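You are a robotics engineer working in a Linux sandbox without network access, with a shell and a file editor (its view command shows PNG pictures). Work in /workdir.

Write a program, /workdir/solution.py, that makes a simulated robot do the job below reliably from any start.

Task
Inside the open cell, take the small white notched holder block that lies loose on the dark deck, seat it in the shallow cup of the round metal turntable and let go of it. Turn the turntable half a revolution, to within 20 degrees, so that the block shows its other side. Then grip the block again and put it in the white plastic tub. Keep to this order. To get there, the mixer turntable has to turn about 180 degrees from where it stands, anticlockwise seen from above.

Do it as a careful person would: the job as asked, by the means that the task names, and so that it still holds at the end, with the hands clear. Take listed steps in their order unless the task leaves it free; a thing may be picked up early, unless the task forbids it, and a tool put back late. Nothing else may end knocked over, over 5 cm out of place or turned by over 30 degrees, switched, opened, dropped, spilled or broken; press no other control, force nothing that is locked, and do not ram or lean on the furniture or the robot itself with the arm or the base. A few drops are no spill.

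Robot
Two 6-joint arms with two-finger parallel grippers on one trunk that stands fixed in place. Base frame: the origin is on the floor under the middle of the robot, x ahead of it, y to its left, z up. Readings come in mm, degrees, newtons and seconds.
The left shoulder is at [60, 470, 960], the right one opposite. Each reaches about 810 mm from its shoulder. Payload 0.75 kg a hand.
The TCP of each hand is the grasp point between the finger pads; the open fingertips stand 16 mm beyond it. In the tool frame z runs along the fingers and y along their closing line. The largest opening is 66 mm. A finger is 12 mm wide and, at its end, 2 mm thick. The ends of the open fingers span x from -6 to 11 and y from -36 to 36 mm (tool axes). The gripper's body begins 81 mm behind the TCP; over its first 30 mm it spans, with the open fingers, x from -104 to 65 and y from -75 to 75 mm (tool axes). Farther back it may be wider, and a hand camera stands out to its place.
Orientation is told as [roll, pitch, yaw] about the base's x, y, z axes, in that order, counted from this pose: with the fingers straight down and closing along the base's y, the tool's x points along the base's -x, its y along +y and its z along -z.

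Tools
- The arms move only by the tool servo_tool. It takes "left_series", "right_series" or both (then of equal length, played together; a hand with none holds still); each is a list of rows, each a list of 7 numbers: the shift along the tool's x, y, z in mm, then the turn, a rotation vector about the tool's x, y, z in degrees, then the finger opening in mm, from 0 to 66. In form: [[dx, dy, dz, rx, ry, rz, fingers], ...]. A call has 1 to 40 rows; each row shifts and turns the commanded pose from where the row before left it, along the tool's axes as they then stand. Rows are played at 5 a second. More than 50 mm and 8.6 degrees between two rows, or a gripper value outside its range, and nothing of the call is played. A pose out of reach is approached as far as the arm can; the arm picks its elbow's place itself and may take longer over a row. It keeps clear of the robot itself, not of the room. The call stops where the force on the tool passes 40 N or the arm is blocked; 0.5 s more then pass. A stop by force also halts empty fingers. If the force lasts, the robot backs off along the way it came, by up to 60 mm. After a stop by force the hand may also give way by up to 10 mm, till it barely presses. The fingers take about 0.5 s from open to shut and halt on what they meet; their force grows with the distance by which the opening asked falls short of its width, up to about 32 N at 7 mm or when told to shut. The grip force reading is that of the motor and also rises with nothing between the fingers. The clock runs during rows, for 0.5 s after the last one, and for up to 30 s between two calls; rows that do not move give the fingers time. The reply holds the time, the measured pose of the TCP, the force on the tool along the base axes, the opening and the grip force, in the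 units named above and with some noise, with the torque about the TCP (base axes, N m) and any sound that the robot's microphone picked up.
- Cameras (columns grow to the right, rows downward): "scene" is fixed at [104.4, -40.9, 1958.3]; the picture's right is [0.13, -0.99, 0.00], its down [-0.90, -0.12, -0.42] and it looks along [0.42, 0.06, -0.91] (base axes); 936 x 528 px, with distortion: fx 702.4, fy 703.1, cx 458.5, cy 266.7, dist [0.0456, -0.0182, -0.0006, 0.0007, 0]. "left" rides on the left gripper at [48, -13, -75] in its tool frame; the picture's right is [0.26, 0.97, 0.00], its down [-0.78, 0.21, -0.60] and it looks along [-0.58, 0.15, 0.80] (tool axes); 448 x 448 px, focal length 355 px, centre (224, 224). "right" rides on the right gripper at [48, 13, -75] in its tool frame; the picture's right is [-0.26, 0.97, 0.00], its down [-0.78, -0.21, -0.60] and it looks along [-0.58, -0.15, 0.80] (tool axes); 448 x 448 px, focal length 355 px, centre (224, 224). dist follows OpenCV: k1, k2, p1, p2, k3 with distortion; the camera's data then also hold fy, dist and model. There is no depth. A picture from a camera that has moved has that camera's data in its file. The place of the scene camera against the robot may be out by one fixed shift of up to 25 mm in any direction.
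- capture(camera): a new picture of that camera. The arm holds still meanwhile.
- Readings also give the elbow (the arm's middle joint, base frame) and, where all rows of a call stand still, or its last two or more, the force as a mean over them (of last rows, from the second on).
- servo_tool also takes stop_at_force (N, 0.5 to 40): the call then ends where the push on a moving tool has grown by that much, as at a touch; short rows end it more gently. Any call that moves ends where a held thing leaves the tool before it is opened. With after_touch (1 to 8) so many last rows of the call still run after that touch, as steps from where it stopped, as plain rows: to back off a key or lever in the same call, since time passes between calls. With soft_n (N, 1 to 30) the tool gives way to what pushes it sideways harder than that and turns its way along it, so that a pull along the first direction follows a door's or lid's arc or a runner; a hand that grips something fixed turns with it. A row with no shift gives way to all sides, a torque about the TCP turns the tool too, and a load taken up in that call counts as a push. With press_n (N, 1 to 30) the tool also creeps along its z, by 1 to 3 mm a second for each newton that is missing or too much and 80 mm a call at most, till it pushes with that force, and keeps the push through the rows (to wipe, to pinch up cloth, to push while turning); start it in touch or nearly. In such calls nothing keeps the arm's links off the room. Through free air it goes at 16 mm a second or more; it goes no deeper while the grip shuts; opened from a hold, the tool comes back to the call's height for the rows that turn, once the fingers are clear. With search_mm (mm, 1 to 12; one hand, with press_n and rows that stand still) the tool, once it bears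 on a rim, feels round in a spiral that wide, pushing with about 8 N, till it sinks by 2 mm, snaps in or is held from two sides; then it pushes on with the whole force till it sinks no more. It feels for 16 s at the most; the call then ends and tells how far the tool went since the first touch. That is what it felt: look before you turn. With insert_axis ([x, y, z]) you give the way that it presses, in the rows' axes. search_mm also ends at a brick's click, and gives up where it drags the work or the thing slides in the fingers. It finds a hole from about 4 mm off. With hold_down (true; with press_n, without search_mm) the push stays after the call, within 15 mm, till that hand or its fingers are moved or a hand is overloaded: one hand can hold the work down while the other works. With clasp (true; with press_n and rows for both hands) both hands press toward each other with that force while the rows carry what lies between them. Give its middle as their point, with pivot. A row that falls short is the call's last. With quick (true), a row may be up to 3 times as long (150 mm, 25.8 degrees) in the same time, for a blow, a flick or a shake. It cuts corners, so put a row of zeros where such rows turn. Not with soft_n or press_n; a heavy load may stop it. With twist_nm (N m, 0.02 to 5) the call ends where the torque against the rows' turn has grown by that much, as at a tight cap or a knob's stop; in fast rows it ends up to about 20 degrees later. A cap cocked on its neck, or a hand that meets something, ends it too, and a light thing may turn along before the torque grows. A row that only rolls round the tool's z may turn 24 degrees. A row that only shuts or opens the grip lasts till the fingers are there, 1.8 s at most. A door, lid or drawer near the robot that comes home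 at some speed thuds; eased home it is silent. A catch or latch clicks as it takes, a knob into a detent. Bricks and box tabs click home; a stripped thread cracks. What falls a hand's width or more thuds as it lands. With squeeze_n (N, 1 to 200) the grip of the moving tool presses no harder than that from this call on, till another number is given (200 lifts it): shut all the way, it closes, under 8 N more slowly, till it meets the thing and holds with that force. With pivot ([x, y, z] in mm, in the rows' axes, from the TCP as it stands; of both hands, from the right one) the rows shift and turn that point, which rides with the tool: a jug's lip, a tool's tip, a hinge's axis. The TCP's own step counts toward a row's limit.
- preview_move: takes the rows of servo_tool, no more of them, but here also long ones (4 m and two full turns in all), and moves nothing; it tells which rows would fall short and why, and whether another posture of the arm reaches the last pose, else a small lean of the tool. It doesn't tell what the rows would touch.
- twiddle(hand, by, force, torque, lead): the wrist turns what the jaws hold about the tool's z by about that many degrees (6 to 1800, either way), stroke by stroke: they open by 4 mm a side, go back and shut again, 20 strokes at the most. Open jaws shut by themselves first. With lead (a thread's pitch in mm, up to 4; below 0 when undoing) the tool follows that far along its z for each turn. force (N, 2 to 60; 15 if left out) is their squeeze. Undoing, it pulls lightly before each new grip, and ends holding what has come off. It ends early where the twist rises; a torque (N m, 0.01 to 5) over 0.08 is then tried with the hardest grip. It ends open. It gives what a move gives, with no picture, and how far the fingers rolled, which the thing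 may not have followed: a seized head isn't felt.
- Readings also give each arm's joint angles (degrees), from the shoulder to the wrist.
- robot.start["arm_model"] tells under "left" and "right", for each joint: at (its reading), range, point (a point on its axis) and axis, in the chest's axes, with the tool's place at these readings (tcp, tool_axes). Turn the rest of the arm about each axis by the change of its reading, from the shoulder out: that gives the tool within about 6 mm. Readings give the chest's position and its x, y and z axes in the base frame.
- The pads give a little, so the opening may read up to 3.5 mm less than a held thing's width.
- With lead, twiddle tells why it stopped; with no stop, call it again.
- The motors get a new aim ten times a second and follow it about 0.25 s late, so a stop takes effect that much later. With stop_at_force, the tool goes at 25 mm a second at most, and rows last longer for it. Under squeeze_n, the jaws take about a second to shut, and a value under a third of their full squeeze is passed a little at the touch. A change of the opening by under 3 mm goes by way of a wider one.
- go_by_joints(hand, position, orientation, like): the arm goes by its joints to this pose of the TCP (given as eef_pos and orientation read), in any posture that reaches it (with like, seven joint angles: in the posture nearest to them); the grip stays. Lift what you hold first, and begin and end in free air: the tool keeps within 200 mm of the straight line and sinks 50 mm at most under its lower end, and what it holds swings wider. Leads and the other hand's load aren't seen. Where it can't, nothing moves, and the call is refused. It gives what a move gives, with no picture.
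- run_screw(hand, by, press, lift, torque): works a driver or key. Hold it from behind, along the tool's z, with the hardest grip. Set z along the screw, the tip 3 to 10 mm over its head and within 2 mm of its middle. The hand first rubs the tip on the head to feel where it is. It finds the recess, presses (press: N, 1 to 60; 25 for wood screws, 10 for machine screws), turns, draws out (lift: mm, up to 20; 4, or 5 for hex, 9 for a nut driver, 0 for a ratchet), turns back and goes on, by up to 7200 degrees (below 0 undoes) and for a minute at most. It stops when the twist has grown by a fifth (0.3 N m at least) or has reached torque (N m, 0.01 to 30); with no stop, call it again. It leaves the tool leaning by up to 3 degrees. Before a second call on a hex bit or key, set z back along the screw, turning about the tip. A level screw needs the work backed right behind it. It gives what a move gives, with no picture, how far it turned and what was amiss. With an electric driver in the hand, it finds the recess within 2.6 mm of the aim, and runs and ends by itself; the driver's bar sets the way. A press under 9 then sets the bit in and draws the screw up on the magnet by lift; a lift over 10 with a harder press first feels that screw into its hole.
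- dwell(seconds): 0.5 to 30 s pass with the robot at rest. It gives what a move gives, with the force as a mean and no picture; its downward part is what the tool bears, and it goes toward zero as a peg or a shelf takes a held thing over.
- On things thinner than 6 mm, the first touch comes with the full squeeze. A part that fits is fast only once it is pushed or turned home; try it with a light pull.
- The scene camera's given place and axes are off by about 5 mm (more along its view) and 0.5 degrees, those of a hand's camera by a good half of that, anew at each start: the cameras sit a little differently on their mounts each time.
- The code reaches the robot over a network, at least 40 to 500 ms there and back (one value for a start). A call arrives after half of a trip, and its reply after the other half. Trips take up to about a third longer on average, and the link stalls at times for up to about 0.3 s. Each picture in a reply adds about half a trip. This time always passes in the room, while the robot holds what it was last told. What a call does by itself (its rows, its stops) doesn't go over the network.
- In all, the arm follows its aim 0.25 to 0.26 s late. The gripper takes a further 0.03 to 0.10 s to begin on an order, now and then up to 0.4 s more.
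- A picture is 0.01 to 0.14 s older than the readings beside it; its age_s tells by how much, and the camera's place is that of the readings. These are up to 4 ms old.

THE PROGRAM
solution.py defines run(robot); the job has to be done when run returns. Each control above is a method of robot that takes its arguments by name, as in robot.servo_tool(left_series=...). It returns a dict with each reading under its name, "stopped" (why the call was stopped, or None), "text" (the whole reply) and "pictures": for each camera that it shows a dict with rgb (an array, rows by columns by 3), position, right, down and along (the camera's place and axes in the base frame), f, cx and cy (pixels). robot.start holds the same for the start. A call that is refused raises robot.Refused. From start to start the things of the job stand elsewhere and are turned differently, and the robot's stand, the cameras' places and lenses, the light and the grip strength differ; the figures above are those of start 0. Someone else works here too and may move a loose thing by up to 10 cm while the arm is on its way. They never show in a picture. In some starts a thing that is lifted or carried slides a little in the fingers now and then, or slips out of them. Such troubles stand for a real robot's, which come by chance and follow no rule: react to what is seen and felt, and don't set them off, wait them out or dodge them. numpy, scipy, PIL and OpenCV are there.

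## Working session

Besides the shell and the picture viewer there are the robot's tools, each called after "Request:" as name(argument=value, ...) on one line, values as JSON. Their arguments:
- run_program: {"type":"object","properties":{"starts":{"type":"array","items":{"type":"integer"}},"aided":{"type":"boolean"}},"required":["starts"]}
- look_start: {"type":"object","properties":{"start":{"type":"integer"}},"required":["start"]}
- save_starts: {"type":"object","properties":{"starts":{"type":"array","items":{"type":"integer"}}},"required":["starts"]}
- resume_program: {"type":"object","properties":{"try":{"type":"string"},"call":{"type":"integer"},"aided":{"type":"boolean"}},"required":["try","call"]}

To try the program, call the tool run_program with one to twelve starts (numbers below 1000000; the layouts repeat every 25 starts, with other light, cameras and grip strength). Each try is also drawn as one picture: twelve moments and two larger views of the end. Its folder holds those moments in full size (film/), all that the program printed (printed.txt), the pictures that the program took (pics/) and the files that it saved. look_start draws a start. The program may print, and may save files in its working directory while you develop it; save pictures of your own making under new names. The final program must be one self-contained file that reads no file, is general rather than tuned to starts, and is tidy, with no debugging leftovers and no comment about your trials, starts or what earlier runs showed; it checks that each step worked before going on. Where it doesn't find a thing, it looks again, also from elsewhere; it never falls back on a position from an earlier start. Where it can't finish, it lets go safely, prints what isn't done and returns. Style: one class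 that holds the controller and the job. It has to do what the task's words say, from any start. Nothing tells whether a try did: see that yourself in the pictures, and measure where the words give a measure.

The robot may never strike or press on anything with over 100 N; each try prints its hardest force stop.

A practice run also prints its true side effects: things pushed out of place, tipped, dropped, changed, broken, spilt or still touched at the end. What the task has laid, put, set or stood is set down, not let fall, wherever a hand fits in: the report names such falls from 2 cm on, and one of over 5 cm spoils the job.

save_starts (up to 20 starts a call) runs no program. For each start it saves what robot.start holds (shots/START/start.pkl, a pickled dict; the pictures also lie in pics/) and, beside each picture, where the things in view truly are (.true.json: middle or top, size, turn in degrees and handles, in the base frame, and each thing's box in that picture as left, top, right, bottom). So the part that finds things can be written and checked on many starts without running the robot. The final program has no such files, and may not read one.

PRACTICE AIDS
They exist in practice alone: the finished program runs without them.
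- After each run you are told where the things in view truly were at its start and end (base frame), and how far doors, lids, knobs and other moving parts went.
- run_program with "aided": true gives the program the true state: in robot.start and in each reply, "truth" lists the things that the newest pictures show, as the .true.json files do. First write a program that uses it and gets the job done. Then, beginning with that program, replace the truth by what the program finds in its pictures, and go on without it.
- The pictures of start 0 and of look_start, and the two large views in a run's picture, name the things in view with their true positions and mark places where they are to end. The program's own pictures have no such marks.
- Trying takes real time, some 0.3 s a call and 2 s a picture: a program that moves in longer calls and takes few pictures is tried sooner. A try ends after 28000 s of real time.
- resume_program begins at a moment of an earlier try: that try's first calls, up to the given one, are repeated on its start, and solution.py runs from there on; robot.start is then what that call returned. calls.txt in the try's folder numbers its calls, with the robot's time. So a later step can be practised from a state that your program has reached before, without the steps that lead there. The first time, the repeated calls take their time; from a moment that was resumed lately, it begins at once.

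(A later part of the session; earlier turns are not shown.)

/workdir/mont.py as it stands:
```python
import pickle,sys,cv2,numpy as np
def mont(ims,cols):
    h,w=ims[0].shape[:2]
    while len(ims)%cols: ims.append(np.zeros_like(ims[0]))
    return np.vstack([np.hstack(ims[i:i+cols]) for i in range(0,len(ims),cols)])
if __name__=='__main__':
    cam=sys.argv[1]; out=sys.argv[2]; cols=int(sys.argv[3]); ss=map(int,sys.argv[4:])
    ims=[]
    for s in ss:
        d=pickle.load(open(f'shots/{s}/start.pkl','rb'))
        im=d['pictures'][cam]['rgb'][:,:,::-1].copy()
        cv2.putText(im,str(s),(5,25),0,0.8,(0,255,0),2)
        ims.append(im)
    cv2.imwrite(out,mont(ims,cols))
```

View /workdir/runs/017_start102/film.png

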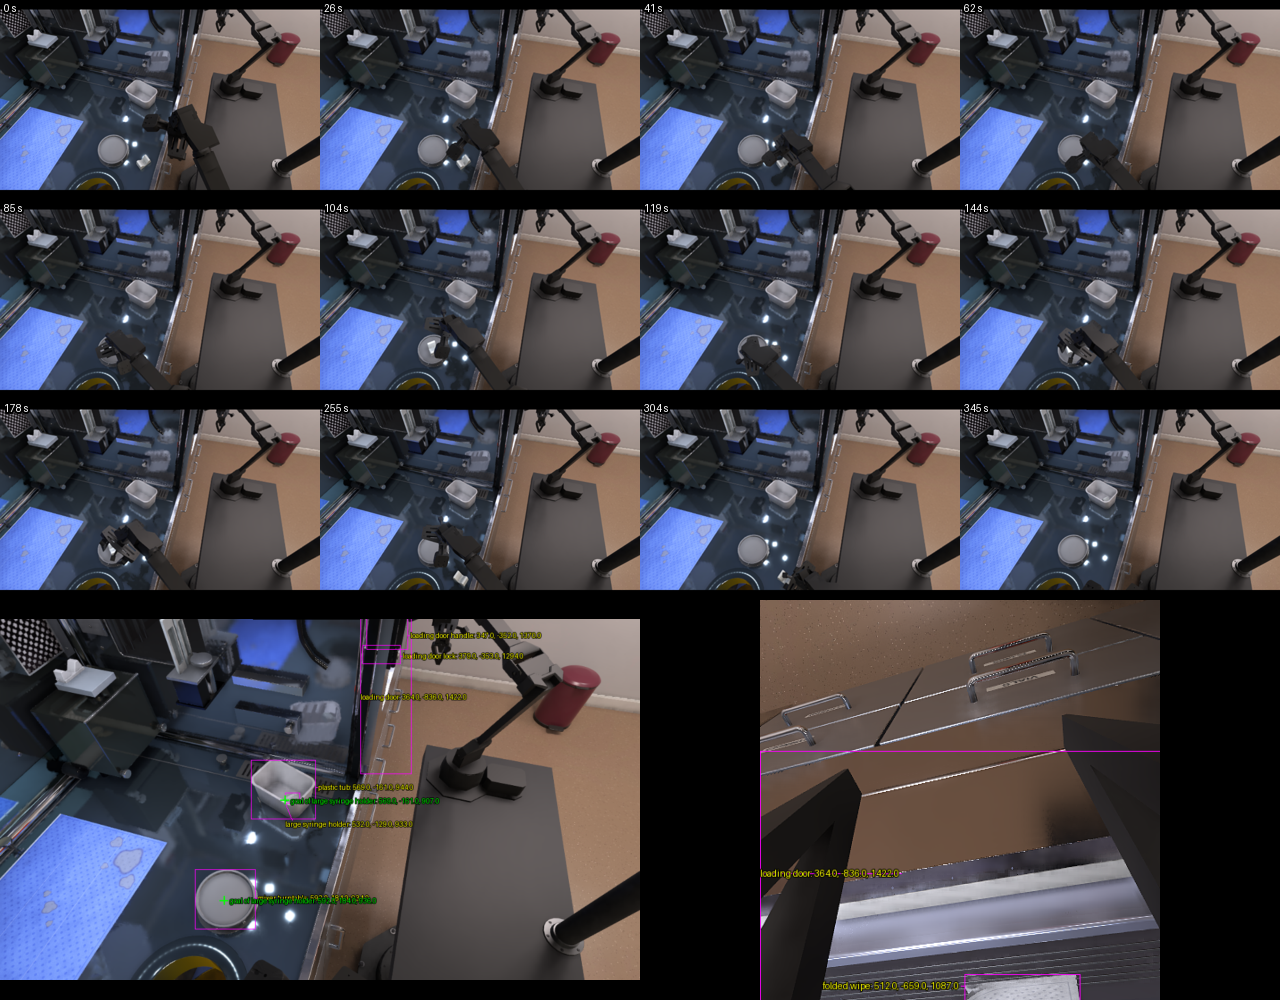

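Request:
run_program(starts=[112,113,114,115,116,117,118,119,120,121,122,123])

```text
start 112: the program ran to its end; ended at 378 s after 113 calls; force stops 0; side effects: none; picture: runs/018_start112/film.png
truly, at the start (base frame, mm): large syringe holder middle [484.0, 87.0, 916.0], turned 24.0 degrees; mixer cup top [592.0, 84.0, 936.0], turned -90.0 degrees; mixer turntable middle [593.0, 84.0, 934.0], turned to -0.0 degrees (shut 0.0, open 360.0); plastic tub middle [655.0, -58.0, 944.0], turned 98.0 degrees; loading door lock middle [379.0, -453.0, 1294.0], turned to 90.0 degrees (shut 0.0, open 90.0); loading door handle middle [347.0, -452.0, 1370.0], turned to 0.0 degrees (shut 0.0, open 90.0); folded wipe middle [512.0, -759.0, 1087.0], its own corners [[474.0, -709.0, 1085.0], [472.0, -711.0, 1086.0], [472.0, -713.0, 1086.0], [475.0, -711.0, 1087.0]], 27% lying open; loading door middle [364.0, -936.0, 1422.0], turned to 0.0 degrees (shut 0.0, open 100.0)
truly, at the end (base frame, mm): large syringe holder middle [647.0, -55.0, 933.0], turned -160.0 degrees; mixer cup top [592.0, 84.0, 936.0], turned 90.0 degrees; mixer turntable middle [593.0, 84.0, 934.0], turned to 180.5 degrees (shut 0.0, open 360.0); plastic tub middle [655.0, -58.0, 944.0], turned 98.0 degrees; loading door lock middle [379.0, -453.0, 1294.0], turned to 90.0 degrees (shut 0.0, open 90.0); loading door handle middle [347.0, -452.0, 1370.0], turned to 0.0 degrees (shut 0.0, open 90.0); cell light knob middle [335.0, 699.0, 1398.0], turned to 90.0 degrees (shut 0.0, open 90.0); main switch middle [335.0, 779.0, 1312.0], turned to 90.0 degrees (shut 0.0, open 90.0); uv-c button middle [340.0, 699.0, 1468.0], slid to -0.0 (shut 0.0, open 5.0)
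truly, parts that move: mixer turntable turns from 0 (shut) to 360 (open) degrees: -0 at the start, -0 to 180.5 on the way, 180.5 at the end; loading door lock turns from 0 (shut) to 90 (open) degrees: 90 at the start, 90 to 90 on the way, 90 at the end; loading door handle turns from 0 (shut) to 90 (open) degrees: 0 at the start, 0 to 0 on the way, 0 at the end; loading door turns from 0 (shut) to 100 (open) degrees: 0 at the start, 0 to 0 on the way, 0 at the end; cell light knob turns from 0 (shut) to 90 (open) degrees: 90 at the start, 90 to 90 on the way, 90 at the end; main switch turns from 0 (shut) to 90 (open) degrees: 90 at the start, 90 to 90 on the way, 90 at the end; uv-c button slides from 0 (shut) to 5 (open) mm: -0 at the start, -0 to -0 on the way, -0 at the end
Done: find the turntable and the tub.
Done: seat the block in the cup.
The turntable has turned by 92 degrees.
The turntable has turned by 181 degrees.
Done: turn the turntable by half a revolution.
Done: put the block in the tub.

start 113: the program ran to its end; ended at 334 s after 111 calls; force stops 0; side effects: none; picture: runs/018_start113/film.png
truly, at the start (base frame, mm): large syringe holder middle [419.0, 203.0, 916.0], turned 59.0 degrees; mixer cup top [592.0, 184.0, 936.0], turned -90.0 degrees; mixer turntable middle [593.0, 184.0, 934.0], turned to -0.0 degrees (shut 0.0, open 360.0); plastic tub middle [703.0, -120.0, 944.0], turned -68.0 degrees; folded wipe middle [512.0, -659.0, 1087.0], its own corners [[474.0, -609.0, 1085.0], [472.0, -611.0, 1086.0], [472.0, -613.0, 1086.0], [475.0, -611.0, 1087.0]], 27% lying open; loading door lock middle [379.0, -353.0, 1294.0], turned to 90.0 degrees (shut 0.0, open 90.0); loading door middle [364.0, -836.0,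 1422.0], turned to 0.0 degrees (shut 0.0, open 100.0); loading door handle middle [347.0, -352.0, 1370.0], turned to 0.0 degrees (shut 0.0, open 90.0)
truly, at the end (base frame, mm): large syringe holder middle [667.0, -98.0, 933.0], turned -165.0 degrees; mixer cup top [592.0, 184.0, 936.0], turned 90.0 degrees; mixer turntable middle [593.0, 184.0, 934.0], turned to 180.5 degrees (shut 0.0, open 360.0); plastic tub middle [703.0, -120.0, 944.0], turned -68.0 degrees; loading door lock middle [379.0, -353.0, 1294.0], turned to 90.0 degrees (shut 0.0, open 90.0); loading door handle middle [347.0, -352.0, 1370.0], turned to 0.0 degrees (shut 0.0, open 90.0)
truly, parts that move: mixer turntable turns from 0 (shut) to 360 (open) degrees: -0 at the start, -0 to 180.5 on the way, 180.5 at the end; loading door lock turns from 0 (shut) to 90 (open) degrees: 90 at the start, 90 to 90 on the way, 90 at the end; loading door turns from 0 (shut) to 100 (open) degrees: 0 at the start, 0 to 0 on the way, 0 at the end; loading door handle turns from 0 (shut) to 90 (open) degrees: 0 at the start, 0 to 0 on the way, 0 at the end
Done: find the turntable and the tub.
Done: seat the block in the cup.
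The turntable has turned by 91 degrees.
The turntable has turned by 180 degrees.
Done: turn the turntable by half a revolution.
Done: put the block in the tub.

start 114: the program ran to its end; ended at 449 s after 158 calls; force stops 0; side effects: none; picture: runs/018_start114/film.png
truly, at the start (base frame, mm): large syringe holder middle [456.0, 357.0, 916.0], turned 126.0 degrees; mixer cup top [592.0, 134.0, 936.0], turned -90.0 degrees; mixer turntable middle [593.0, 134.0, 934.0], turned to -0.0 degrees (shut 0.0, open 360.0); plastic tub middle [501.0, -185.0, 944.0], turned -105.0 degrees; folded wipe middle [512.0, -709.0, 1087.0], its own corners [[474.0, -659.0, 1085.0], [472.0, -661.0, 1086.0], [472.0, -663.0, 1086.0], [475.0, -661.0, 1087.0]], 27% lying open; loading door lock middle [379.0, -403.0, 1294.0], turned to 90.0 degrees (shut 0.0, open 90.0); loading door handle middle [347.0, -402.0, 1370.0], turned to 0.0 degrees (shut 0.0, open 90.0); loading door middle [364.0, -886.0, 1422.0], turned to 0.0 degrees (shut 0.0, open 100.0)
truly, at the end (base frame, mm): large syringe holder middle [508.0, -161.0, 920.0], turned 146.0 degrees; mixer cup top [592.0, 134.0, 936.0], turned 93.0 degrees; mixer turntable middle [593.0, 134.0, 934.0], turned to 183.0 degrees (shut 0.0, open 360.0); plastic tub middle [501.0, -185.0, 944.0], turned -105.0 degrees; loading door lock middle [379.0, -403.0, 1294.0], turned to 90.0 degrees (shut 0.0, open 90.0); loading door handle middle [347.0, -402.0, 1370.0], turned to 0.0 degrees (shut 0.0, open 90.0)
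truly, parts that move: mixer turntable turns from 0 (shut) to 360 (open) degrees: -0 at the start, -0 to 183 on the way, 183 at the end; loading door lock turns from 0 (shut) to 90 (open) degrees: 90 at the start, 90 to 90 on the way, 90 at the end; loading door handle turns from 0 (shut) to 90 (open) degrees: 0 at the start, 0 to 0 on the way, 0 at the end; loading door turns from 0 (shut) to 100 (open) degrees: 0 at the start, 0 to 0 on the way, 0 at the end
Done: find the turntable and the tub.
Trying again: the block is not where it was.
Done: seat the block in the cup.
The turntable has turned by 93 degrees.
The turntable has turned by 183 degrees.
Done: turn the turntable by half a revolution.
Trying again: the hand does not settle at the base.
Done: put the block in the tub.

start 115: the program ran to its end; ended at 341 s after 109 calls; force stops 0; side effects: none; picture: runs/018_start115/film.png
truly, at the start (base frame, mm): large syringe holder middle [360.0, 213.0, 916.0], turned 121.0 degrees; mixer cup top [542.0, 184.0, 936.0], turned -90.0 degrees; mixer turntable middle [543.0, 184.0, 934.0], turned to -0.0 degrees (shut 0.0, open 360.0); plastic tub middle [437.0, -86.0, 944.0], turned 165.0 degrees; folded wipe middle [462.0, -659.0, 1087.0], its own corners [[424.0, -609.0, 1085.0], [422.0, -611.0, 1086.0], [422.0, -613.0, 1086.0], [425.0, -611.0, 1087.0]], 27% lying open; loading door middle [314.0, -836.0, 1422.0], turned to 0.0 degrees (shut 0.0, open 100.0)
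truly, at the end (base frame, mm): large syringe holder middle [444.0, -77.0, 920.0], turned -113.0 degrees; mixer cup top [542.0, 184.0, 936.0], turned 92.0 degrees; mixer turntable middle [543.0, 184.0, 934.0], turned to 182.3 degrees (shut 0.0, open 360.0); plastic tub middle [437.0, -86.0, 944.0], turned 165.0 degrees
truly, parts that move: mixer turntable turns from 0 (shut) to 360 (open) degrees: -0 at the start, -0 to 182.3 on the way, 182.3 at the end; loading door turns from 0 (shut) to 100 (open) degrees: 0 at the start, 0 to 0 on the way, 0 at the end
Done: find the turntable and the tub.
Done: seat the block in the cup.
The turntable has turned by 91 degrees.
The turntable has turned by 182 degrees.
Done: turn the turntable by half a revolution.
Done: put the block in the tub.

start 116: the program ran to its end; ended at 224 s after 80 calls; force stops 0; side effects: none; picture: runs/018_start116/film.png
truly, at the start (base frame, mm): large syringe holder middle [425.0, 217.0, 916.0], turned 108.0 degrees; mixer cup top [542.0, 234.0, 936.0], turned -90.0 degrees; mixer turntable middle [543.0, 234.0, 934.0], turned to -0.0 degrees (shut 0.0, open 360.0); plastic tub middle [417.0, -33.0, 944.0], turned -13.0 degrees; folded wipe middle [462.0, -609.0, 1087.0], its own corners [[424.0, -559.0, 1085.0], [422.0, -561.0, 1086.0], [422.0, -563.0, 1086.0], [425.0, -561.0, 1087.0]], 27% lying open; loading door middle [314.0, -786.0, 1422.0], turned to 0.0 degrees (shut 0.0, open 100.0); loading door lock middle [329.0, -303.0, 1294.0], turned to 90.0 degrees (shut 0.0, open 90.0); loading door handle middle [297.0, -302.0, 1370.0], turned to 0.0 degrees (shut 0.0, open 90.0)
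truly, at the end (base frame, mm): large syringe holder middle [411.0, -40.0, 920.0], turned 88.0 degrees; mixer cup top [542.0, 234.0, 936.0], turned 92.0 degrees; mixer turntable middle [543.0, 234.0, 934.0], turned to 182.4 degrees (shut 0.0, open 360.0); plastic tub middle [417.0, -33.0, 944.0], turned -13.0 degrees; folded wipe middle [462.0, -609.0, 1087.0], its own corners [[424.0, -559.0, 1085.0], [422.0, -561.0, 1086.0], [422.0, -563.0, 1086.0], [425.0, -561.0, 1087.0]], 27% lying open; loading door middle [314.0, -786.0, 1422.0], turned to 0.0 degrees (shut 0.0, open 100.0); loading door lock middle [329.0, -303.0, 1294.0], turned to 90.0 degrees (shut 0.0, open 90.0); loading door handle middle [297.0, -302.0, 1370.0], turned to 0.0 degrees (shut 0.0, open 90.0)
truly, parts that move: mixer turntable turns from 0 (shut) to 360 (open) degrees: -0 at the start, -0 to 182.4 on the way, 182.4 at the end; loading door turns from 0 (shut) to 100 (open) degrees: 0 at the start, 0 to 0 on the way, 0 at the end; loading door lock turns from 0 (shut) to 90 (open) degrees: 90 at the start, 90 to 90 on the way, 90 at the end; loading door handle turns from 0 (shut) to 90 (open) degrees: 0 at the start, 0 to 0 on the way, 0 at the end
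Done: find the turntable and the tub.
Done: seat the block in the cup.
The turntable has turned by 90 degrees.
The turntable has turned by 181 degrees.
Done: turn the turntable by half a revolution.
Done: put the block in the tub.

start 117: the program ran to its end; ended at 351 s after 110 calls; force stops 0; side effects: none; picture: runs/018_start117/film.png
truly, at the start (base frame, mm): large syringe holder middle [472.0, 222.0, 916.0], turned -50.0 degrees; mixer cup top [592.0, 84.0, 936.0], turned -90.0 degrees; mixer turntable middle [593.0, 84.0, 934.0], turned to -0.0 degrees (shut 0.0, open 360.0); plastic tub middle [636.0, -102.0, 944.0], turned -161.0 degrees; loading door lock middle [379.0, -453.0, 1294.0], turned to 90.0 degrees (shut 0.0, open 90.0); loading door handle middle [347.0, -452.0, 1370.0], turned to 0.0 degrees (shut 0.0, open 90.0); folded wipe middle [512.0, -759.0, 1087.0], its own corners [[474.0, -709.0, 1085.0], [472.0, -711.0, 1086.0], [472.0, -713.0, 1086.0], [475.0, -711.0, 1087.0]], 27% lying open; loading door middle [364.0, -936.0, 1422.0], turned to 0.0 degrees (shut 0.0, open 100.0)
truly, at the end (base frame, mm): large syringe holder middle [619.0, -108.0, 933.0], turned -144.0 degrees; mixer cup top [592.0, 84.0, 936.0], turned 92.0 degrees; mixer turntable middle [593.0, 84.0, 934.0], turned to 182.8 degrees (shut 0.0, open 360.0); plastic tub middle [636.0, -102.0, 944.0], turned -161.0 degrees; loading door lock middle [379.0, -453.0, 1294.0], turned to 90.0 degrees (shut 0.0, open 90.0); loading door handle middle [347.0, -452.0, 1370.0], turned to 0.0 degrees (shut 0.0, open 90.0)
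truly, parts that move: mixer turntable turns from 0 (shut) to 360 (open) degrees: -0 at the start, -0 to 182.8 on the way, 182.8 at the end; loading door lock turns from 0 (shut) to 90 (open) degrees: 90 at the start, 90 to 90 on the way, 90 at the end; loading door handle turns from 0 (shut) to 90 (open) degrees: 0 at the start, 0 to 0 on the way, 0 at the end; loading door turns from 0 (shut) to 100 (open) degrees: 0 at the start, 0 to 0 on the way, 0 at the end
Done: find the turntable and the tub.
Done: seat the block in the cup.
The turntable has turned by 89 degrees.
The turntable has turned by 183 degrees.
Done: turn the turntable by half a revolution.
Done: put the block in the tub.

start 118: the program ran to its end; ended at 359 s after 109 calls; force stops 0; side effects: none; picture: runs/018_start118/film.png
truly, at the start (base frame, mm): large syringe holder middle [530.0, 239.0, 916.0], turned -126.0 degrees; mixer cup top [642.0, 134.0, 936.0], turned -90.0 degrees; mixer turntable middle [643.0, 134.0, 934.0], turned to -0.0 degrees (shut 0.0, open 360.0); plastic tub middle [549.0, -188.0, 944.0], turned 6.0 degrees; loading door lock middle [429.0, -403.0, 1294.0], turned to 90.0 degrees (shut 0.0, open 90.0); loading door handle middle [397.0, -402.0, 1370.0], turned to 0.0 degrees (shut 0.0, open 90.0)
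truly, at the end (base frame, mm): large syringe holder middle [563.0, -184.0, 920.0], turned -70.0 degrees; mixer cup top [642.0, 134.0, 936.0], turned 86.0 degrees; mixer turntable middle [643.0, 134.0, 934.0], turned to 176.4 degrees (shut 0.0, open 360.0); plastic tub middle [549.0, -188.0, 944.0], turned 6.0 degrees; left hatch lock middle [148.0, 683.0, 1150.0], turned to 0.0 degrees (shut 0.0, open 90.0); loading door lock middle [429.0, -403.0, 1294.0], turned to 90.0 degrees (shut 0.0, open 90.0); loading door handle middle [397.0, -402.0, 1370.0], turned to 0.0 degrees (shut 0.0, open 90.0)
truly, parts that move: mixer turntable turns from 0 (shut) to 360 (open) degrees: -0 at the start, -0.7 to 176.4 on the way, 176.4 at the end; loading door lock turns from 0 (shut) to 90 (open) degrees: 90 at the start, 90 to 90 on the way, 90 at the end; loading door handle turns from 0 (shut) to 90 (open) degrees: 0 at the start, 0 to 0 on the way, 0 at the end; left hatch lock turns from 0 (shut) to 90 (open) degrees: 0 at the start, 0 to 0 on the way, 0 at the end
Done: find the turntable and the tub.
Done: seat the block in the cup.
The turntable has turned by 90 degrees.
The turntable has turned by 177 degrees.
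Done: turn the turntable by half a revolution.
Done: put the block in the tub.

start 119: the program ran to its end; ended at 280 s after 96 calls; force stops 0; side effects: none; picture: runs/018_start119/film.png
truly, at the start (base frame, mm): large syringe holder middle [436.0, 283.0, 916.0], turned -72.0 degrees; mixer cup top [592.0, 184.0, 936.0], turned -90.0 degrees; mixer turntable middle [593.0, 184.0, 934.0], turned to -0.0 degrees (shut 0.0, open 360.0); plastic tub middle [559.0, 15.0, 944.0], turned 98.0 degrees; folded wipe middle [512.0, -659.0, 1087.0], its own corners [[474.0, -609.0, 1085.0], [472.0, -611.0, 1086.0], [472.0, -613.0, 1086.0], [475.0, -611.0, 1087.0]], 27% lying open; loading door lock middle [379.0, -353.0, 1294.0], turned to 90.0 degrees (shut 0.0, open 90.0); loading door middle [364.0, -836.0, 1422.0], turned to 0.0 degrees (shut 0.0, open 100.0); loading door handle middle [347.0, -352.0, 1370.0], turned to 0.0 degrees (shut 0.0, open 90.0)
truly, at the end (base frame, mm): large syringe holder middle [575.0, 13.0, 933.0], turned 165.0 degrees; mixer cup top [592.0, 184.0, 936.0], turned 124.0 degrees; mixer turntable middle [593.0, 184.0, 934.0], turned to 215.3 degrees (shut 0.0, open 360.0); plastic tub middle [559.0, 15.0, 944.0], turned 98.0 degrees; folded wipe middle [512.0, -659.0, 1087.0], its own corners [[474.0, -609.0, 1085.0], [472.0, -611.0, 1086.0], [472.0, -613.0, 1086.0], [475.0, -611.0, 1087.0]], 27% lying open; loading door lock middle [379.0, -353.0, 1294.0], turned to 90.0 degrees (shut 0.0, open 90.0); loading door middle [364.0, -836.0, 1422.0], turned to 0.0 degrees (shut 0.0, open 100.0); loading door handle middle [347.0, -352.0, 1370.0], turned to 0.0 degrees (shut 0.0, open 90.0)
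truly, parts that move: mixer turntable turns from 0 (shut) to 360 (open) degrees: -0 at the start, -0.3 to 215.3 on the way, 215.3 at the end; loading door lock turns from 0 (shut) to 90 (open) degrees: 90 at the start, 90 to 90 on the way, 90 at the end; loading door turns from 0 (shut) to 100 (open) degrees: 0 at the start, 0 to 0 on the way, 0 at the end; loading door handle turns from 0 (shut) to 90 (open) degrees: 0 at the start, 0 to 0 on the way, 0 at the end
Done: find the turntable and the tub.
Trying again: the block is not where it was.
Done: seat the block in the cup.
The turntable has turned by 88 degrees.
The turntable has turned by 183 degrees.
Done: turn the turntable by half a revolution.
Done: put the block in the tub.

start 120: the program ran to its end; ended at 292 s after 85 calls; force stops 0; side effects: none; picture: runs/018_start120/film.png
truly, at the start (base frame, mm): large syringe holder middle [452.0, 182.0, 916.0], turned -4.0 degrees; mixer cup top [592.0, 184.0, 936.0], turned -90.0 degrees; mixer turntable middle [593.0, 184.0, 934.0], turned to -0.0 degrees (shut 0.0, open 360.0); plastic tub middle [478.0, -98.0, 944.0], turned -64.0 degrees; folded wipe middle [512.0, -659.0, 1087.0], its own corners [[474.0, -609.0, 1085.0], [472.0, -611.0, 1086.0], [472.0, -613.0, 1086.0], [475.0, -611.0, 1087.0]], 27% lying open; loading door lock middle [379.0, -353.0, 1294.0], turned to 90.0 degrees (shut 0.0, open 90.0); loading door middle [364.0, -836.0, 1422.0], turned to 0.0 degrees (shut 0.0, open 100.0); loading door handle middle [347.0, -352.0, 1370.0], turned to 0.0 degrees (shut 0.0, open 90.0)
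truly, at the end (base frame, mm): large syringe holder middle [479.0, -76.0, 933.0], turned 113.0 degrees; mixer cup top [592.0, 184.0, 936.0], turned 92.0 degrees; mixer turntable middle [593.0, 184.0, 934.0], turned to 182.3 degrees (shut 0.0, open 360.0); plastic tub middle [478.0, -98.0, 944.0], turned -64.0 degrees; folded wipe middle [512.0, -659.0, 1087.0], its own corners [[474.0, -609.0, 1085.0], [472.0, -611.0, 1086.0], [472.0, -613.0, 1086.0], [475.0, -611.0, 1087.0]], 27% lying open; loading door lock middle [379.0, -353.0, 1294.0], turned to 90.0 degrees (shut 0.0, open 90.0); loading door middle [364.0, -836.0, 1422.0], turned to 0.0 degrees (shut 0.0, open 100.0); loading door handle middle [347.0, -352.0, 1370.0], turned to 0.0 degrees (shut 0.0, open 90.0)
truly, parts that move: mixer turntable turns from 0 (shut) to 360 (open) degrees: -0 at the start, -0 to 182.3 on the way, 182.3 at the end; loading door lock turns from 0 (shut) to 90 (open) degrees: 90 at the start, 90 to 90 on the way, 90 at the end; loading door turns from 0 (shut) to 100 (open) degrees: 0 at the start, 0 to 0 on the way, 0 at the end; loading door handle turns from 0 (shut) to 90 (open) degrees: 0 at the start, 0 to 0 on the way, 0 at the end
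Done: find the turntable and the tub.
Done: seat the block in the cup.
The turntable has turned by 93 degrees.
The turntable has turned by 182 degrees.
Done: turn the turntable by half a revolution.
Done: put the block in the tub.

start 121: the program ran to its end; ended at 118 s after 46 calls; force stops 0; side effects: none; picture: runs/018_start121/film.png
truly, at the start (base frame, mm): large syringe holder middle [435.0, 209.0, 916.0], turned 175.0 degrees; mixer cup top [542.0, 184.0, 936.0], turned -90.0 degrees; mixer turntable middle [543.0, 184.0, 934.0], turned to -0.0 degrees (shut 0.0, open 360.0); plastic tub middle [504.0, 41.0, 944.0], turned -180.0 degrees; folded wipe middle [462.0, -659.0, 1087.0], its own corners [[424.0, -609.0, 1085.0], [422.0, -611.0, 1086.0], [422.0, -613.0, 1086.0], [425.0, -611.0, 1087.0]], 27% lying open; loading door middle [314.0, -836.0, 1422.0], turned to 0.0 degrees (shut 0.0, open 100.0)
truly, at the end (base frame, mm): large syringe holder middle [515.0, 198.0, 946.0], turned 10.0 degrees; mixer cup top [542.0, 184.0, 936.0], turned -90.0 degrees; mixer turntable middle [543.0, 184.0, 934.0], turned to -0.0 degrees (shut 0.0, open 360.0); plastic tub middle [504.0, 41.0, 944.0], turned -180.0 degrees; folded wipe middle [462.0, -659.0, 1087.0], its own corners [[424.0, -609.0, 1085.0], [422.0, -611.0, 1086.0], [422.0, -613.0, 1086.0], [425.0, -611.0, 1087.0]], 27% lying open; loading door middle [314.0, -836.0, 1422.0], turned to 0.0 degrees (shut 0.0, open 100.0)
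truly, parts that move: mixer turntable turns from 0 (shut) to 360 (open) degrees: -0 at the start, -0 to -0 on the way, -0 at the end; loading door turns from 0 (shut) to 100 (open) degrees: 0 at the start, 0 to 0 on the way, 0 at the end
Done: find the turntable and the tub.
Trying again: the block has slipped out of the fingers.
Done: seat the block in the cup.
Trying again: no grip on the rim is in reach.
The turntable has turned by -0 degrees.
Trying again: no grip on the rim is in reach.
The turntable has turned by -0 degrees.
Trying again: no grip on the rim is in reach.
The turntable has turned by 0 degrees.
Trying again: no grip on the rim is in reach.
The turntable has turned by 0 degrees.
Trying again: no grip on the rim is in reach.
The turntable has turned by 0 degrees.
Trying again: no grip on the rim is in reach.
The turntable has turned by 0 degrees.
Trying again: no grip on the rim is in reach.
The turntable has turned by 0 degrees.
Trying again: no grip on the rim is in reach.
The turntable has turned by 0 degrees.
Trying again: no grip on the rim is in reach.
The turntable has turned by 0 degrees.
Trying again: no grip on the rim is in reach.
The turntable has turned by 0 degrees.
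Stopped: the turntable has turned by 0 degrees. Not done: turn the turntable by half a revolution; put the block in the tub.

start 122: the program ran to its end; ended at 263 s after 83 calls; force stops 0; side effects: none; picture: runs/018_start122/film.png
truly, at the start (base frame, mm): large syringe holder middle [431.0, 296.0, 916.0], turned 171.0 degrees; mixer cup top [542.0, 234.0, 936.0], turned -90.0 degrees; mixer turntable middle [543.0, 234.0, 934.0], turned to -0.0 degrees (shut 0.0, open 360.0); plastic tub middle [480.0, -80.0, 944.0], turned -1.0 degrees; folded wipe middle [462.0, -609.0, 1087.0], its own corners [[424.0, -559.0, 1085.0], [422.0, -561.0, 1086.0], [422.0, -563.0, 1086.0], [425.0, -561.0, 1087.0]], 27% lying open; bottle holder middle [495.0, -612.0, 1270.0], turned -90.0 degrees; loading door middle [314.0, -786.0, 1422.0], turned to 0.0 degrees (shut 0.0, open 100.0); loading door lock middle [329.0, -303.0, 1294.0], turned to 90.0 degrees (shut 0.0, open 90.0); loading door handle middle [297.0, -302.0, 1370.0], turned to 0.0 degrees (shut 0.0, open 90.0)
truly, at the end (base frame, mm): large syringe holder middle [489.0, -70.0, 933.0], turned -96.0 degrees; mixer cup top [542.0, 234.0, 936.0], turned 94.0 degrees; mixer turntable middle [543.0, 234.0, 934.0], turned to 184.3 degrees (shut 0.0, open 360.0); plastic tub middle [480.0, -80.0, 944.0], turned -1.0 degrees; folded wipe middle [462.0, -609.0, 1087.0], its own corners [[424.0, -559.0, 1085.0], [422.0, -561.0, 1086.0], [422.0, -563.0, 1086.0], [425.0, -561.0, 1087.0]], 27% lying open; bottle holder middle [495.0, -612.0, 1270.0], turned -90.0 degrees; loading door middle [314.0, -786.0, 1422.0], turned to 0.0 degrees (shut 0.0, open 100.0); loading door lock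 middle [329.0, -303.0, 1294.0], turned to 90.0 degrees (shut 0.0, open 90.0); loading door handle middle [297.0, -302.0, 1370.0], turned to 0.0 degrees (shut 0.0, open 90.0)
truly, parts that move: mixer turntable turns from 0 (shut) to 360 (open) degrees: -0 at the start, -0 to 184.5 on the way, 184.3 at the end; loading door turns from 0 (shut) to 100 (open) degrees: 0 at the start, 0 to 0 on the way, 0 at the end; loading door lock turns from 0 (shut) to 90 (open) degrees: 90 at the start, 90 to 90 on the way, 90 at the end; loading door handle turns from 0 (shut) to 90 (open) degrees: 0 at the start, 0 to 0 on the way, 0 at the end
Done: find the turntable and the tub.
Done: seat the block in the cup.
The turntable has turned by 92 degrees.
The turntable has turned by 183 degrees.
Done: turn the turntable by half a revolution.
Done: put the block in the tub.

start 123: the program ran to its end; ended at 1214 s after 249 calls; force stops 15, the hardest at 40 N; side effects: none; picture: runs/018_start123/film.png
truly, at the start (base frame, mm): large syringe holder middle [512.0, 304.0, 916.0], turned -172.0 degrees; mixer cup top [692.0, 84.0, 936.0], turned -90.0 degrees; mixer turntable middle [693.0, 84.0, 934.0], turned to -0.0 degrees (shut 0.0, open 360.0); plastic tub middle [721.0, -153.0, 944.0], turned -143.0 degrees; loading door lock middle [479.0, -453.0, 1294.0], turned to 90.0 degrees (shut 0.0, open 90.0); loading door handle middle [447.0, -452.0, 1370.0], turned to 0.0 degrees (shut 0.0, open 90.0)
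truly, at the end (base frame, mm): large syringe holder middle [692.0, -182.0, 933.0], turned 17.0 degrees; mixer cup top [692.0, 84.0, 936.0], turned 88.0 degrees; mixer turntable middle [693.0, 84.0, 934.0], turned to 177.9 degrees (shut 0.0, open 360.0); plastic tub middle [721.0, -153.0, 944.0], turned -142.0 degrees; loading door lock middle [479.0, -453.0, 1294.0], turned to 90.0 degrees (shut 0.0, open 90.0); loading door handle middle [447.0, -452.0, 1370.0], turned to 0.0 degrees (shut 0.0, open 90.0)
truly, parts that move: mixer turntable turns from 0 (shut) to 360 (open) degrees: -0 at the start, -3.5 to 177.9 on the way, 177.9 at the end; loading door lock turns from 0 (shut) to 90 (open) degrees: 90 at the start, 90 to 90 on the way, 90 at the end; loading door handle turns from 0 (shut) to 90 (open) degrees: 0 at the start, 0 to 0 on the way, 0 at the end; glass hatch turns from 0 (shut) to 160 (open) degrees: -0 at the start, -0 to -0 on the way, -0 at the end
Done: find the turntable and the tub.
Done: seat the block in the cup.
Trying again: the arm does not get through.
The turntable has turned by 11 degrees.
The turntable has turned by 69 degrees.
The turntable has turned by 129 degrees.
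The turntable has turned by 182 degrees.
Done: turn the turntable by half a revolution.
Trying again: the block has slipped out of the fingers.
Trying again: the block is not where it was.
Trying again: the tub is not where it was.
Done: put the block in the tub.
```

```bash
cd /workdir; cat runs/018_start119/calls.txt | cut -c1-200 | tail -45; ls runs/018_start119/pics | grep png | tr '\n' ' '; cat dev_tail.py; cat mp.py; cat rp.py
```

```text
52 145.3 s servo_tool
53 148.6 s servo_tool
54 150.0 s servo_tool
55 153.6 s servo_tool
56 153.8 s capture
57 156.7 s servo_tool
58 163.6 s servo_tool
59 163.8 s capture
60 166.5 s servo_tool
61 166.7 s capture
62 170.1 s servo_tool
63 170.2 s capture
64 173.0 s servo_tool
65 173.1 s capture
66 175.0 s servo_tool
67 183.4 s servo_tool
68 184.9 s servo_tool
69 188.1 s servo_tool
70 189.7 s servo_tool
71 192.8 s servo_tool
72 192.9 s capture
73 195.4 s servo_tool
74 195.5 s capture
75 227.6 s servo_tool
76 227.7 s capture
77 231.5 s servo_tool
78 231.7 s capture
79 234.7 s servo_tool
80 234.8 s capture
81 236.9 s servo_tool
82 237.0 s capture
83 241.1 s servo_tool
84 241.2 s capture
85 250.5 s servo_tool
86 250.6 s capture
87 255.4 s servo_tool
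88 255.5 s capture
89 259.5 s servo_tool
90 260.9 s servo_tool
91 266.0 s servo_tool
92 267.4 s servo_tool
93 267.6 s capture
94 272.8 s servo_tool
95 272.9 s capture
96 279.6 s servo_tool
000_left.png 000_right.png 000_scene.png 003_left.png 005_left.png 008_left.png 011_left.png 013_left.png 017_left.png 020_left.png 023_left.png 025_left.png 028_left.png 030_left.png 033_left.png 035_left.png 038_left.png 040_left.png 043_left.png 050_left.png 056_left.png 058_left.png 061_left.png 063_left.png 072_left.png 076_left.png 078_left.png 080_left.png 083_left.png 091_left.png 094_left.png 097_left.png 099_left.png 101_left.png 103_left.png 106_left.png 108_left.png 111_left.png 116_left.png 119_left.png 

# ======== development wrapper ========
FIELDS='state covariance anchor seen holder hand read width mount finger_fits read_at_picture'.split()
import copy, pickle, time, traceback, builtins, sys
class Rec:
    def __init__(s, robot):
        s.r = robot; s.start = robot.start; s.Refused = robot.Refused; s.log = [("start", {}, robot.start)]; s.t = 0
    def __getattr__(s, name):
        def call(**kw):
            r = getattr(s.r, name)(**kw); s.log.append((name, kw, r)); s.t = r.get("t", s.t); return r
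        return call
def instrument(job, out, draw=None):
    np.set_printoptions(linewidth=220, suppress=True, precision=1)
    def say(*a): out.write("%5.0f #%d " % (job.robot.t, len(job.robot.log) - 1) + " ".join(map(str, a)) + "\n"); out.flush()
    job.say = say; job.lags = []
    def around(name, before=None, after=None):
        f = getattr(job, name)
        def g(*a, **k):
            if before: before(*a, **k)
            t0 = time.process_time(); r = f(*a, **k)
            if after: after(r, time.process_time() - t0, *a, **k)
            return r
        setattr(job, name, g)
    fits = {}
    def P(n):
        p = job.local_pose(n); return "%s@%s %s yaw %.0f tilt %.0f" % (n, job.anchor[n][0], p[:3, 3], np.degrees(np.arctan2(p[1, 0], p[0, 0])), np.degrees(np.arccos(np.clip(p[2, 2], -1, 1))))
    around("accept", lambda v, n, f: fits.__setitem__(n, f))
    def F(n): return "%s %.2f/%.1f/%.0f" % (n, fits[n].share, fits[n].shown, fits[n].surprise)
    def looked(v, t, c, p):
        say("  look", c, "|", " ".join(F(n) for n in sorted(v.found)), "|", P("block") if "block" in v.found else "", "missed", [n for n in sorted(job.seen - v.found) if job.in_sight(v, n)])
        if draw: draw(v)
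    job.snaps = []
    around("examine", lambda c, p: job.snaps.append((len(job.robot.log) - 1, c, p, copy.deepcopy({k: getattr(job, k) for k in FIELDS}))), looked)
    def searched(r, t, v, n, *a, **k):
        say("  search", n, a, (F(n) + " " + P(n)) if r else "NONE", "%.0fs" % t)
        if draw and r: draw(v)
    around("search", None, searched)
    def driven(r, t, path, pace, free=True):
        h = job.hand; last = job.robot.log[-1][2]
        say("  drive", h[0], pace, "q", job.joints(h).round(), "dq", job.joints(h) - path[-1], "d", job.pose(h)[:3, 3] - job.links(h, path[-1])[2][:3, 3], "at", job.pose(h)[:3, 3].round(), "F", np.round(last[h + "_wrist_force"]), "w", job.width[h])
    around("drive", None, driven)
    around("play", None, lambda r, t, c: r and say("  STOP", r[:200]))
    around("grip", None, lambda r, t, o: say("  grip", o, job.width[job.hand], job.robot.log[-1][2].get(job.hand + "_grasp_force")))
    for n in ("plan_transfer", "plan_put", "plan_stroke"):
        around(n, None, lambda r, t, *a, n=n, **k: say("  " + n, (a[0].hand, a[0].ground, a[0].rest[2, :3].round(), "lying" if k.get("lying") is not None else "") if n != "plan_stroke" else a[0], "cost %.1f" % r[1], np.round(r[0] * 100).astype(int), "%.0fs" % t))
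    for n in ("locate", "pick", "put", "stroke", "deliver", "use", "park", "recover"):
        around(n, lambda *a, n=n, **k: say(n.upper(), *[x for x in a if not isinstance(x, SimpleNamespace)], *[(x.hand, x.ground, round(x.cost)) for x in a if isinstance(x, SimpleNamespace)]))
def run(robot):
    rec = Rec(robot); job = Job(rec); instrument(job, open("log.txt", "w"))
    try: job.run()
    except Exception: print(traceback.format_exc()[-700:])
    finally:
        pickle.dump((robot.start, job.snaps), open("snaps.pkl", "wb"))
        pickle.dump([(n, k, {a: b for a, b in r.items() if a != "pictures"}) for n, k, r in rec.log], open("log.pkl", "wb"))
    print("t=%.0f calls=%d cpu=%.0f" % (rec.t, len(rec.log), time.process_time()))
"""overlays from several runs: mp.py out.png RUN:call,call ..."""
from rp import *
ims=[]
for a in sys.argv[2:]:
    run,cs=a.split(':'); start,S=snaps(run)
    for i,c,p,snap in S:
        if str(i) in cs.split(','):
            j=restore(start,snap); v=j.examine(c,p); im=draw(j,v,sorted(j.seen)); im=cv2.resize(im,(448,448))
            cv2.putText(im,f'{run[4:]} {i}',(5,25),0,0.7,(0,255,255),2); ims.append(im)
cv2.imwrite(sys.argv[1],mont(ims,min(4,len(ims))))
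"""replay a logged try offline: rp.py RUN out.png call-numbers...  (uses the try's own solution.py so that the calls match)"""
import os; os.environ['OMP_NUM_THREADS']='1'; os.environ['OPENBLAS_NUM_THREADS']='1'
import sys,pickle,importlib.util,copy,io,contextlib,cv2,numpy as np
from mont import mont
from types import SimpleNamespace
def draw(j,view,names,z=1,state=None):
    im=cv2.resize(view.picture['rgb'][:,:,::-1],None,fx=z,fy=z,interpolation=cv2.INTER_CUBIC)
    for n in names:
        _,px,nr,sh=j.outline(view,n,j.state if state is None else state)
        for p,q,f in zip(px,nr,sh):
            if abs(p).max()>3000: continue
            a=((p+.5)*z-.5)
            cv2.line(im,tuple((a*16).astype(int).tolist()),tuple(((a+q*2.5)*16).astype(int).tolist()),((0,200,0) if n in view.found else (0,0,255)) if f else (255,128,0),1,cv2.LINE_AA,4)
    return im
class Play:
    class Refused(Exception): pass
    def __init__(s,L): s.L=L; s.start=L[0][2]; s.i=0
    def __getattr__(s,name):
        def call(**kw):
            s.i+=1
            if s.i>=len(s.L) or s.L[s.i][0]!=name: raise KeyboardInterrupt
            return s.L[s.i][2]
        return call
FIELDS='state covariance anchor seen holder hand read width mount finger_fits read_at_picture'.split()
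def snaps(run):
    """belief before each look"""
    f=f'runs/{run}/snaps.pkl'
    if os.path.exists(f): return pickle.load(open(f,'rb'))
    sp=importlib.util.spec_from_file_location('m',f'runs/{run}/solution.py'); m=importlib.util.module_from_spec(sp); sp.loader.exec_module(m)
    L=pickle.load(open(f'runs/{run}/log.pkl','rb')); r=Play(L); j=m.Job(r); out=[]; ex=j.examine
    def examine(c,p):
        out.append((r.i,c,p,copy.deepcopy({k:getattr(j,k) for k in FIELDS}))); return ex(c,p)
    j.examine=examine
    try:
        with contextlib.redirect_stdout(io.StringIO()): j.run()
    except (KeyboardInterrupt,Exception): pass
    pickle.dump((L[0][2],out),open(f,'wb')); return L[0][2],out
def restore(start,snap):
    import job
    j=job.Job(SimpleNamespace(start=start)); j.__dict__.update(copy.deepcopy(snap)); return j
if __name__=='__main__':
    start,S=snaps(sys.argv[1]); ims=[]
    for i,c,p,snap in S:
        if str(i) in sys.argv[3:]:
            j=restore(start,snap); v=j.examine(c,p); im=draw(j,v,sorted(j.seen))
            if c=='scene': im=cv2.resize(im,(448,448))
            cv2.putText(im,str(i),(5,25),0,0.8,(0,255,255),2); ims.append(im)
    cv2.imwrite(sys.argv[2],mont(ims,min(4,len(ims))))
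```

View /workdir/runs/018_start119/film.png

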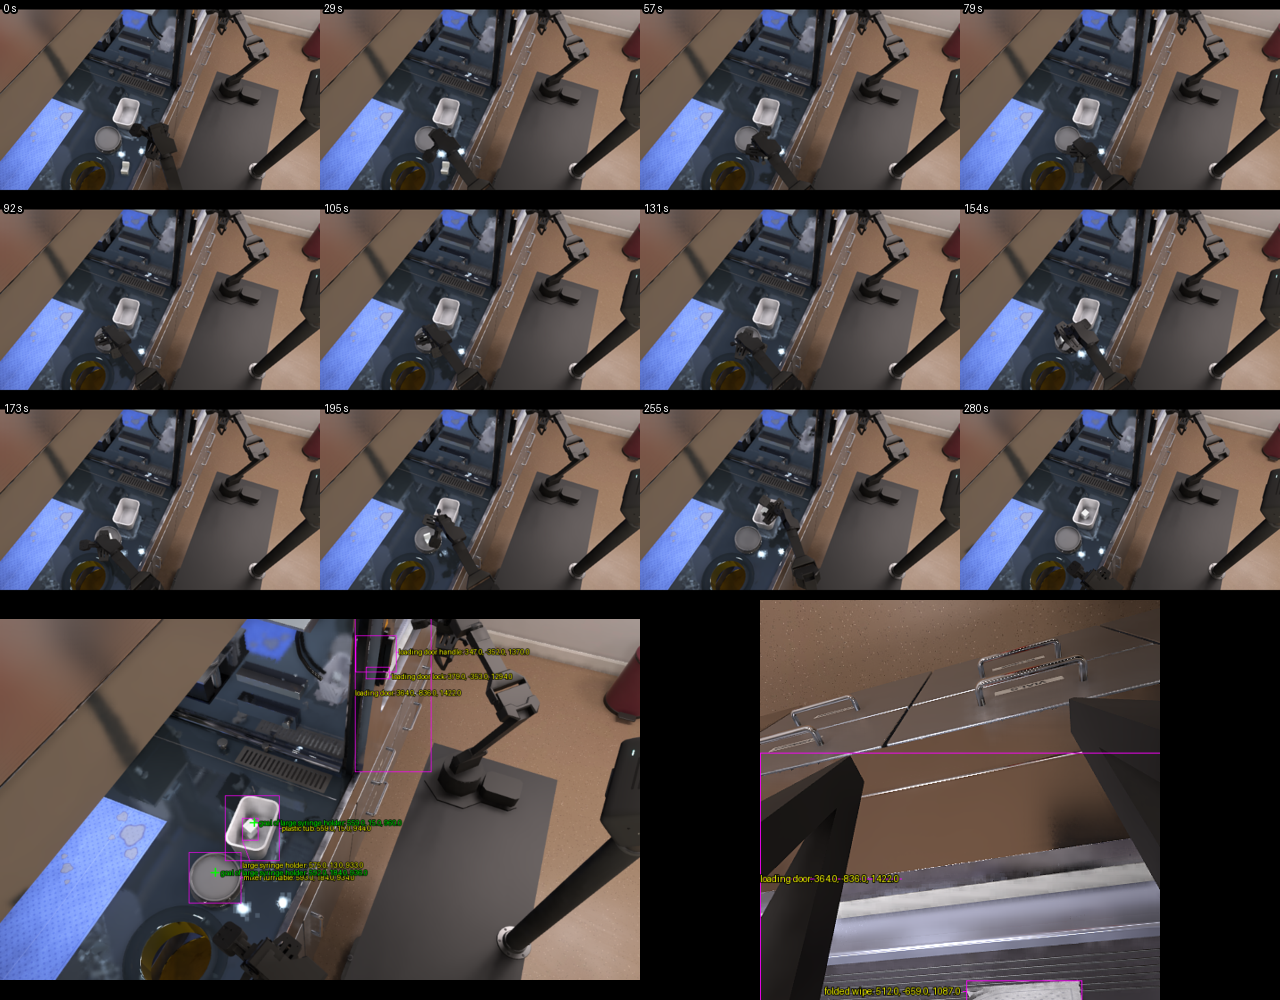

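```bash
cd /workdir && cat > pm.py <<'E'
"""montage of a run's pictures: pm.py out.png RUN n n n ..."""
import sys,glob,cv2
from mont import mont
ims=[]
for n in sys.argv[3:]:
    f=glob.glob(f'runs/{sys.argv[2]}/pics/{int(n):03d}_*.png')[0]; im=cv2.resize(cv2.imread(f),(448,448))
    cv2.putText(im,n,(5,25),0,0.7,(0,255,255),2); ims.append(im)
cv2.imwrite(sys.argv[1],mont(ims,min(4,len(ims))))
E
cat runs/018_start119/calls.txt | head -52 | tr '\n' ';'; python3 pm.py /tmp/a.png 018_start119 35 38 40 43 50 56 58 61 63 72 76 78 80 83 91 94 && echo ok
```

```text
1 20.3 s servo_tool;2 20.5 s capture;3 24.5 s servo_tool;4 24.6 s capture;5 29.0 s servo_tool;6 29.2 s capture;7 40.8 s servo_tool;8 41.0 s capture;9 45.2 s servo_tool;10 45.4 s capture;11 48.8 s servo_tool;12 51.8 s servo_tool;13 51.9 s capture;14 57.2 s servo_tool;15 57.3 s capture;16 71.8 s servo_tool;17 71.9 s capture;18 75.8 s servo_tool;19 76.0 s capture;20 79.0 s servo_tool;21 79.2 s capture;22 80.9 s servo_tool;23 81.0 s capture;24 85.0 s servo_tool;25 85.1 s capture;26 88.7 s servo_tool;27 88.8 s capture;28 92.1 s servo_tool;29 92.3 s capture;30 94.7 s servo_tool;31 94.9 s capture;32 97.4 s servo_tool;33 97.5 s capture;34 100.5 s servo_tool;35 102.0 s servo_tool;36 105.0 s servo_tool;37 106.5 s servo_tool;38 110.2 s servo_tool;39 110.3 s capture;40 113.2 s servo_tool;41 122.0 s servo_tool;42 124.9 s servo_tool;43 125.0 s capture;44 127.5 s servo_tool;45 127.7 s capture;46 130.9 s servo_tool;47 131.0 s capture;48 133.8 s servo_tool;49 133.9 s capture;50 135.6 s servo_tool;51 143.8 s servo_tool;52 145.3 s servo_tool;ok
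```

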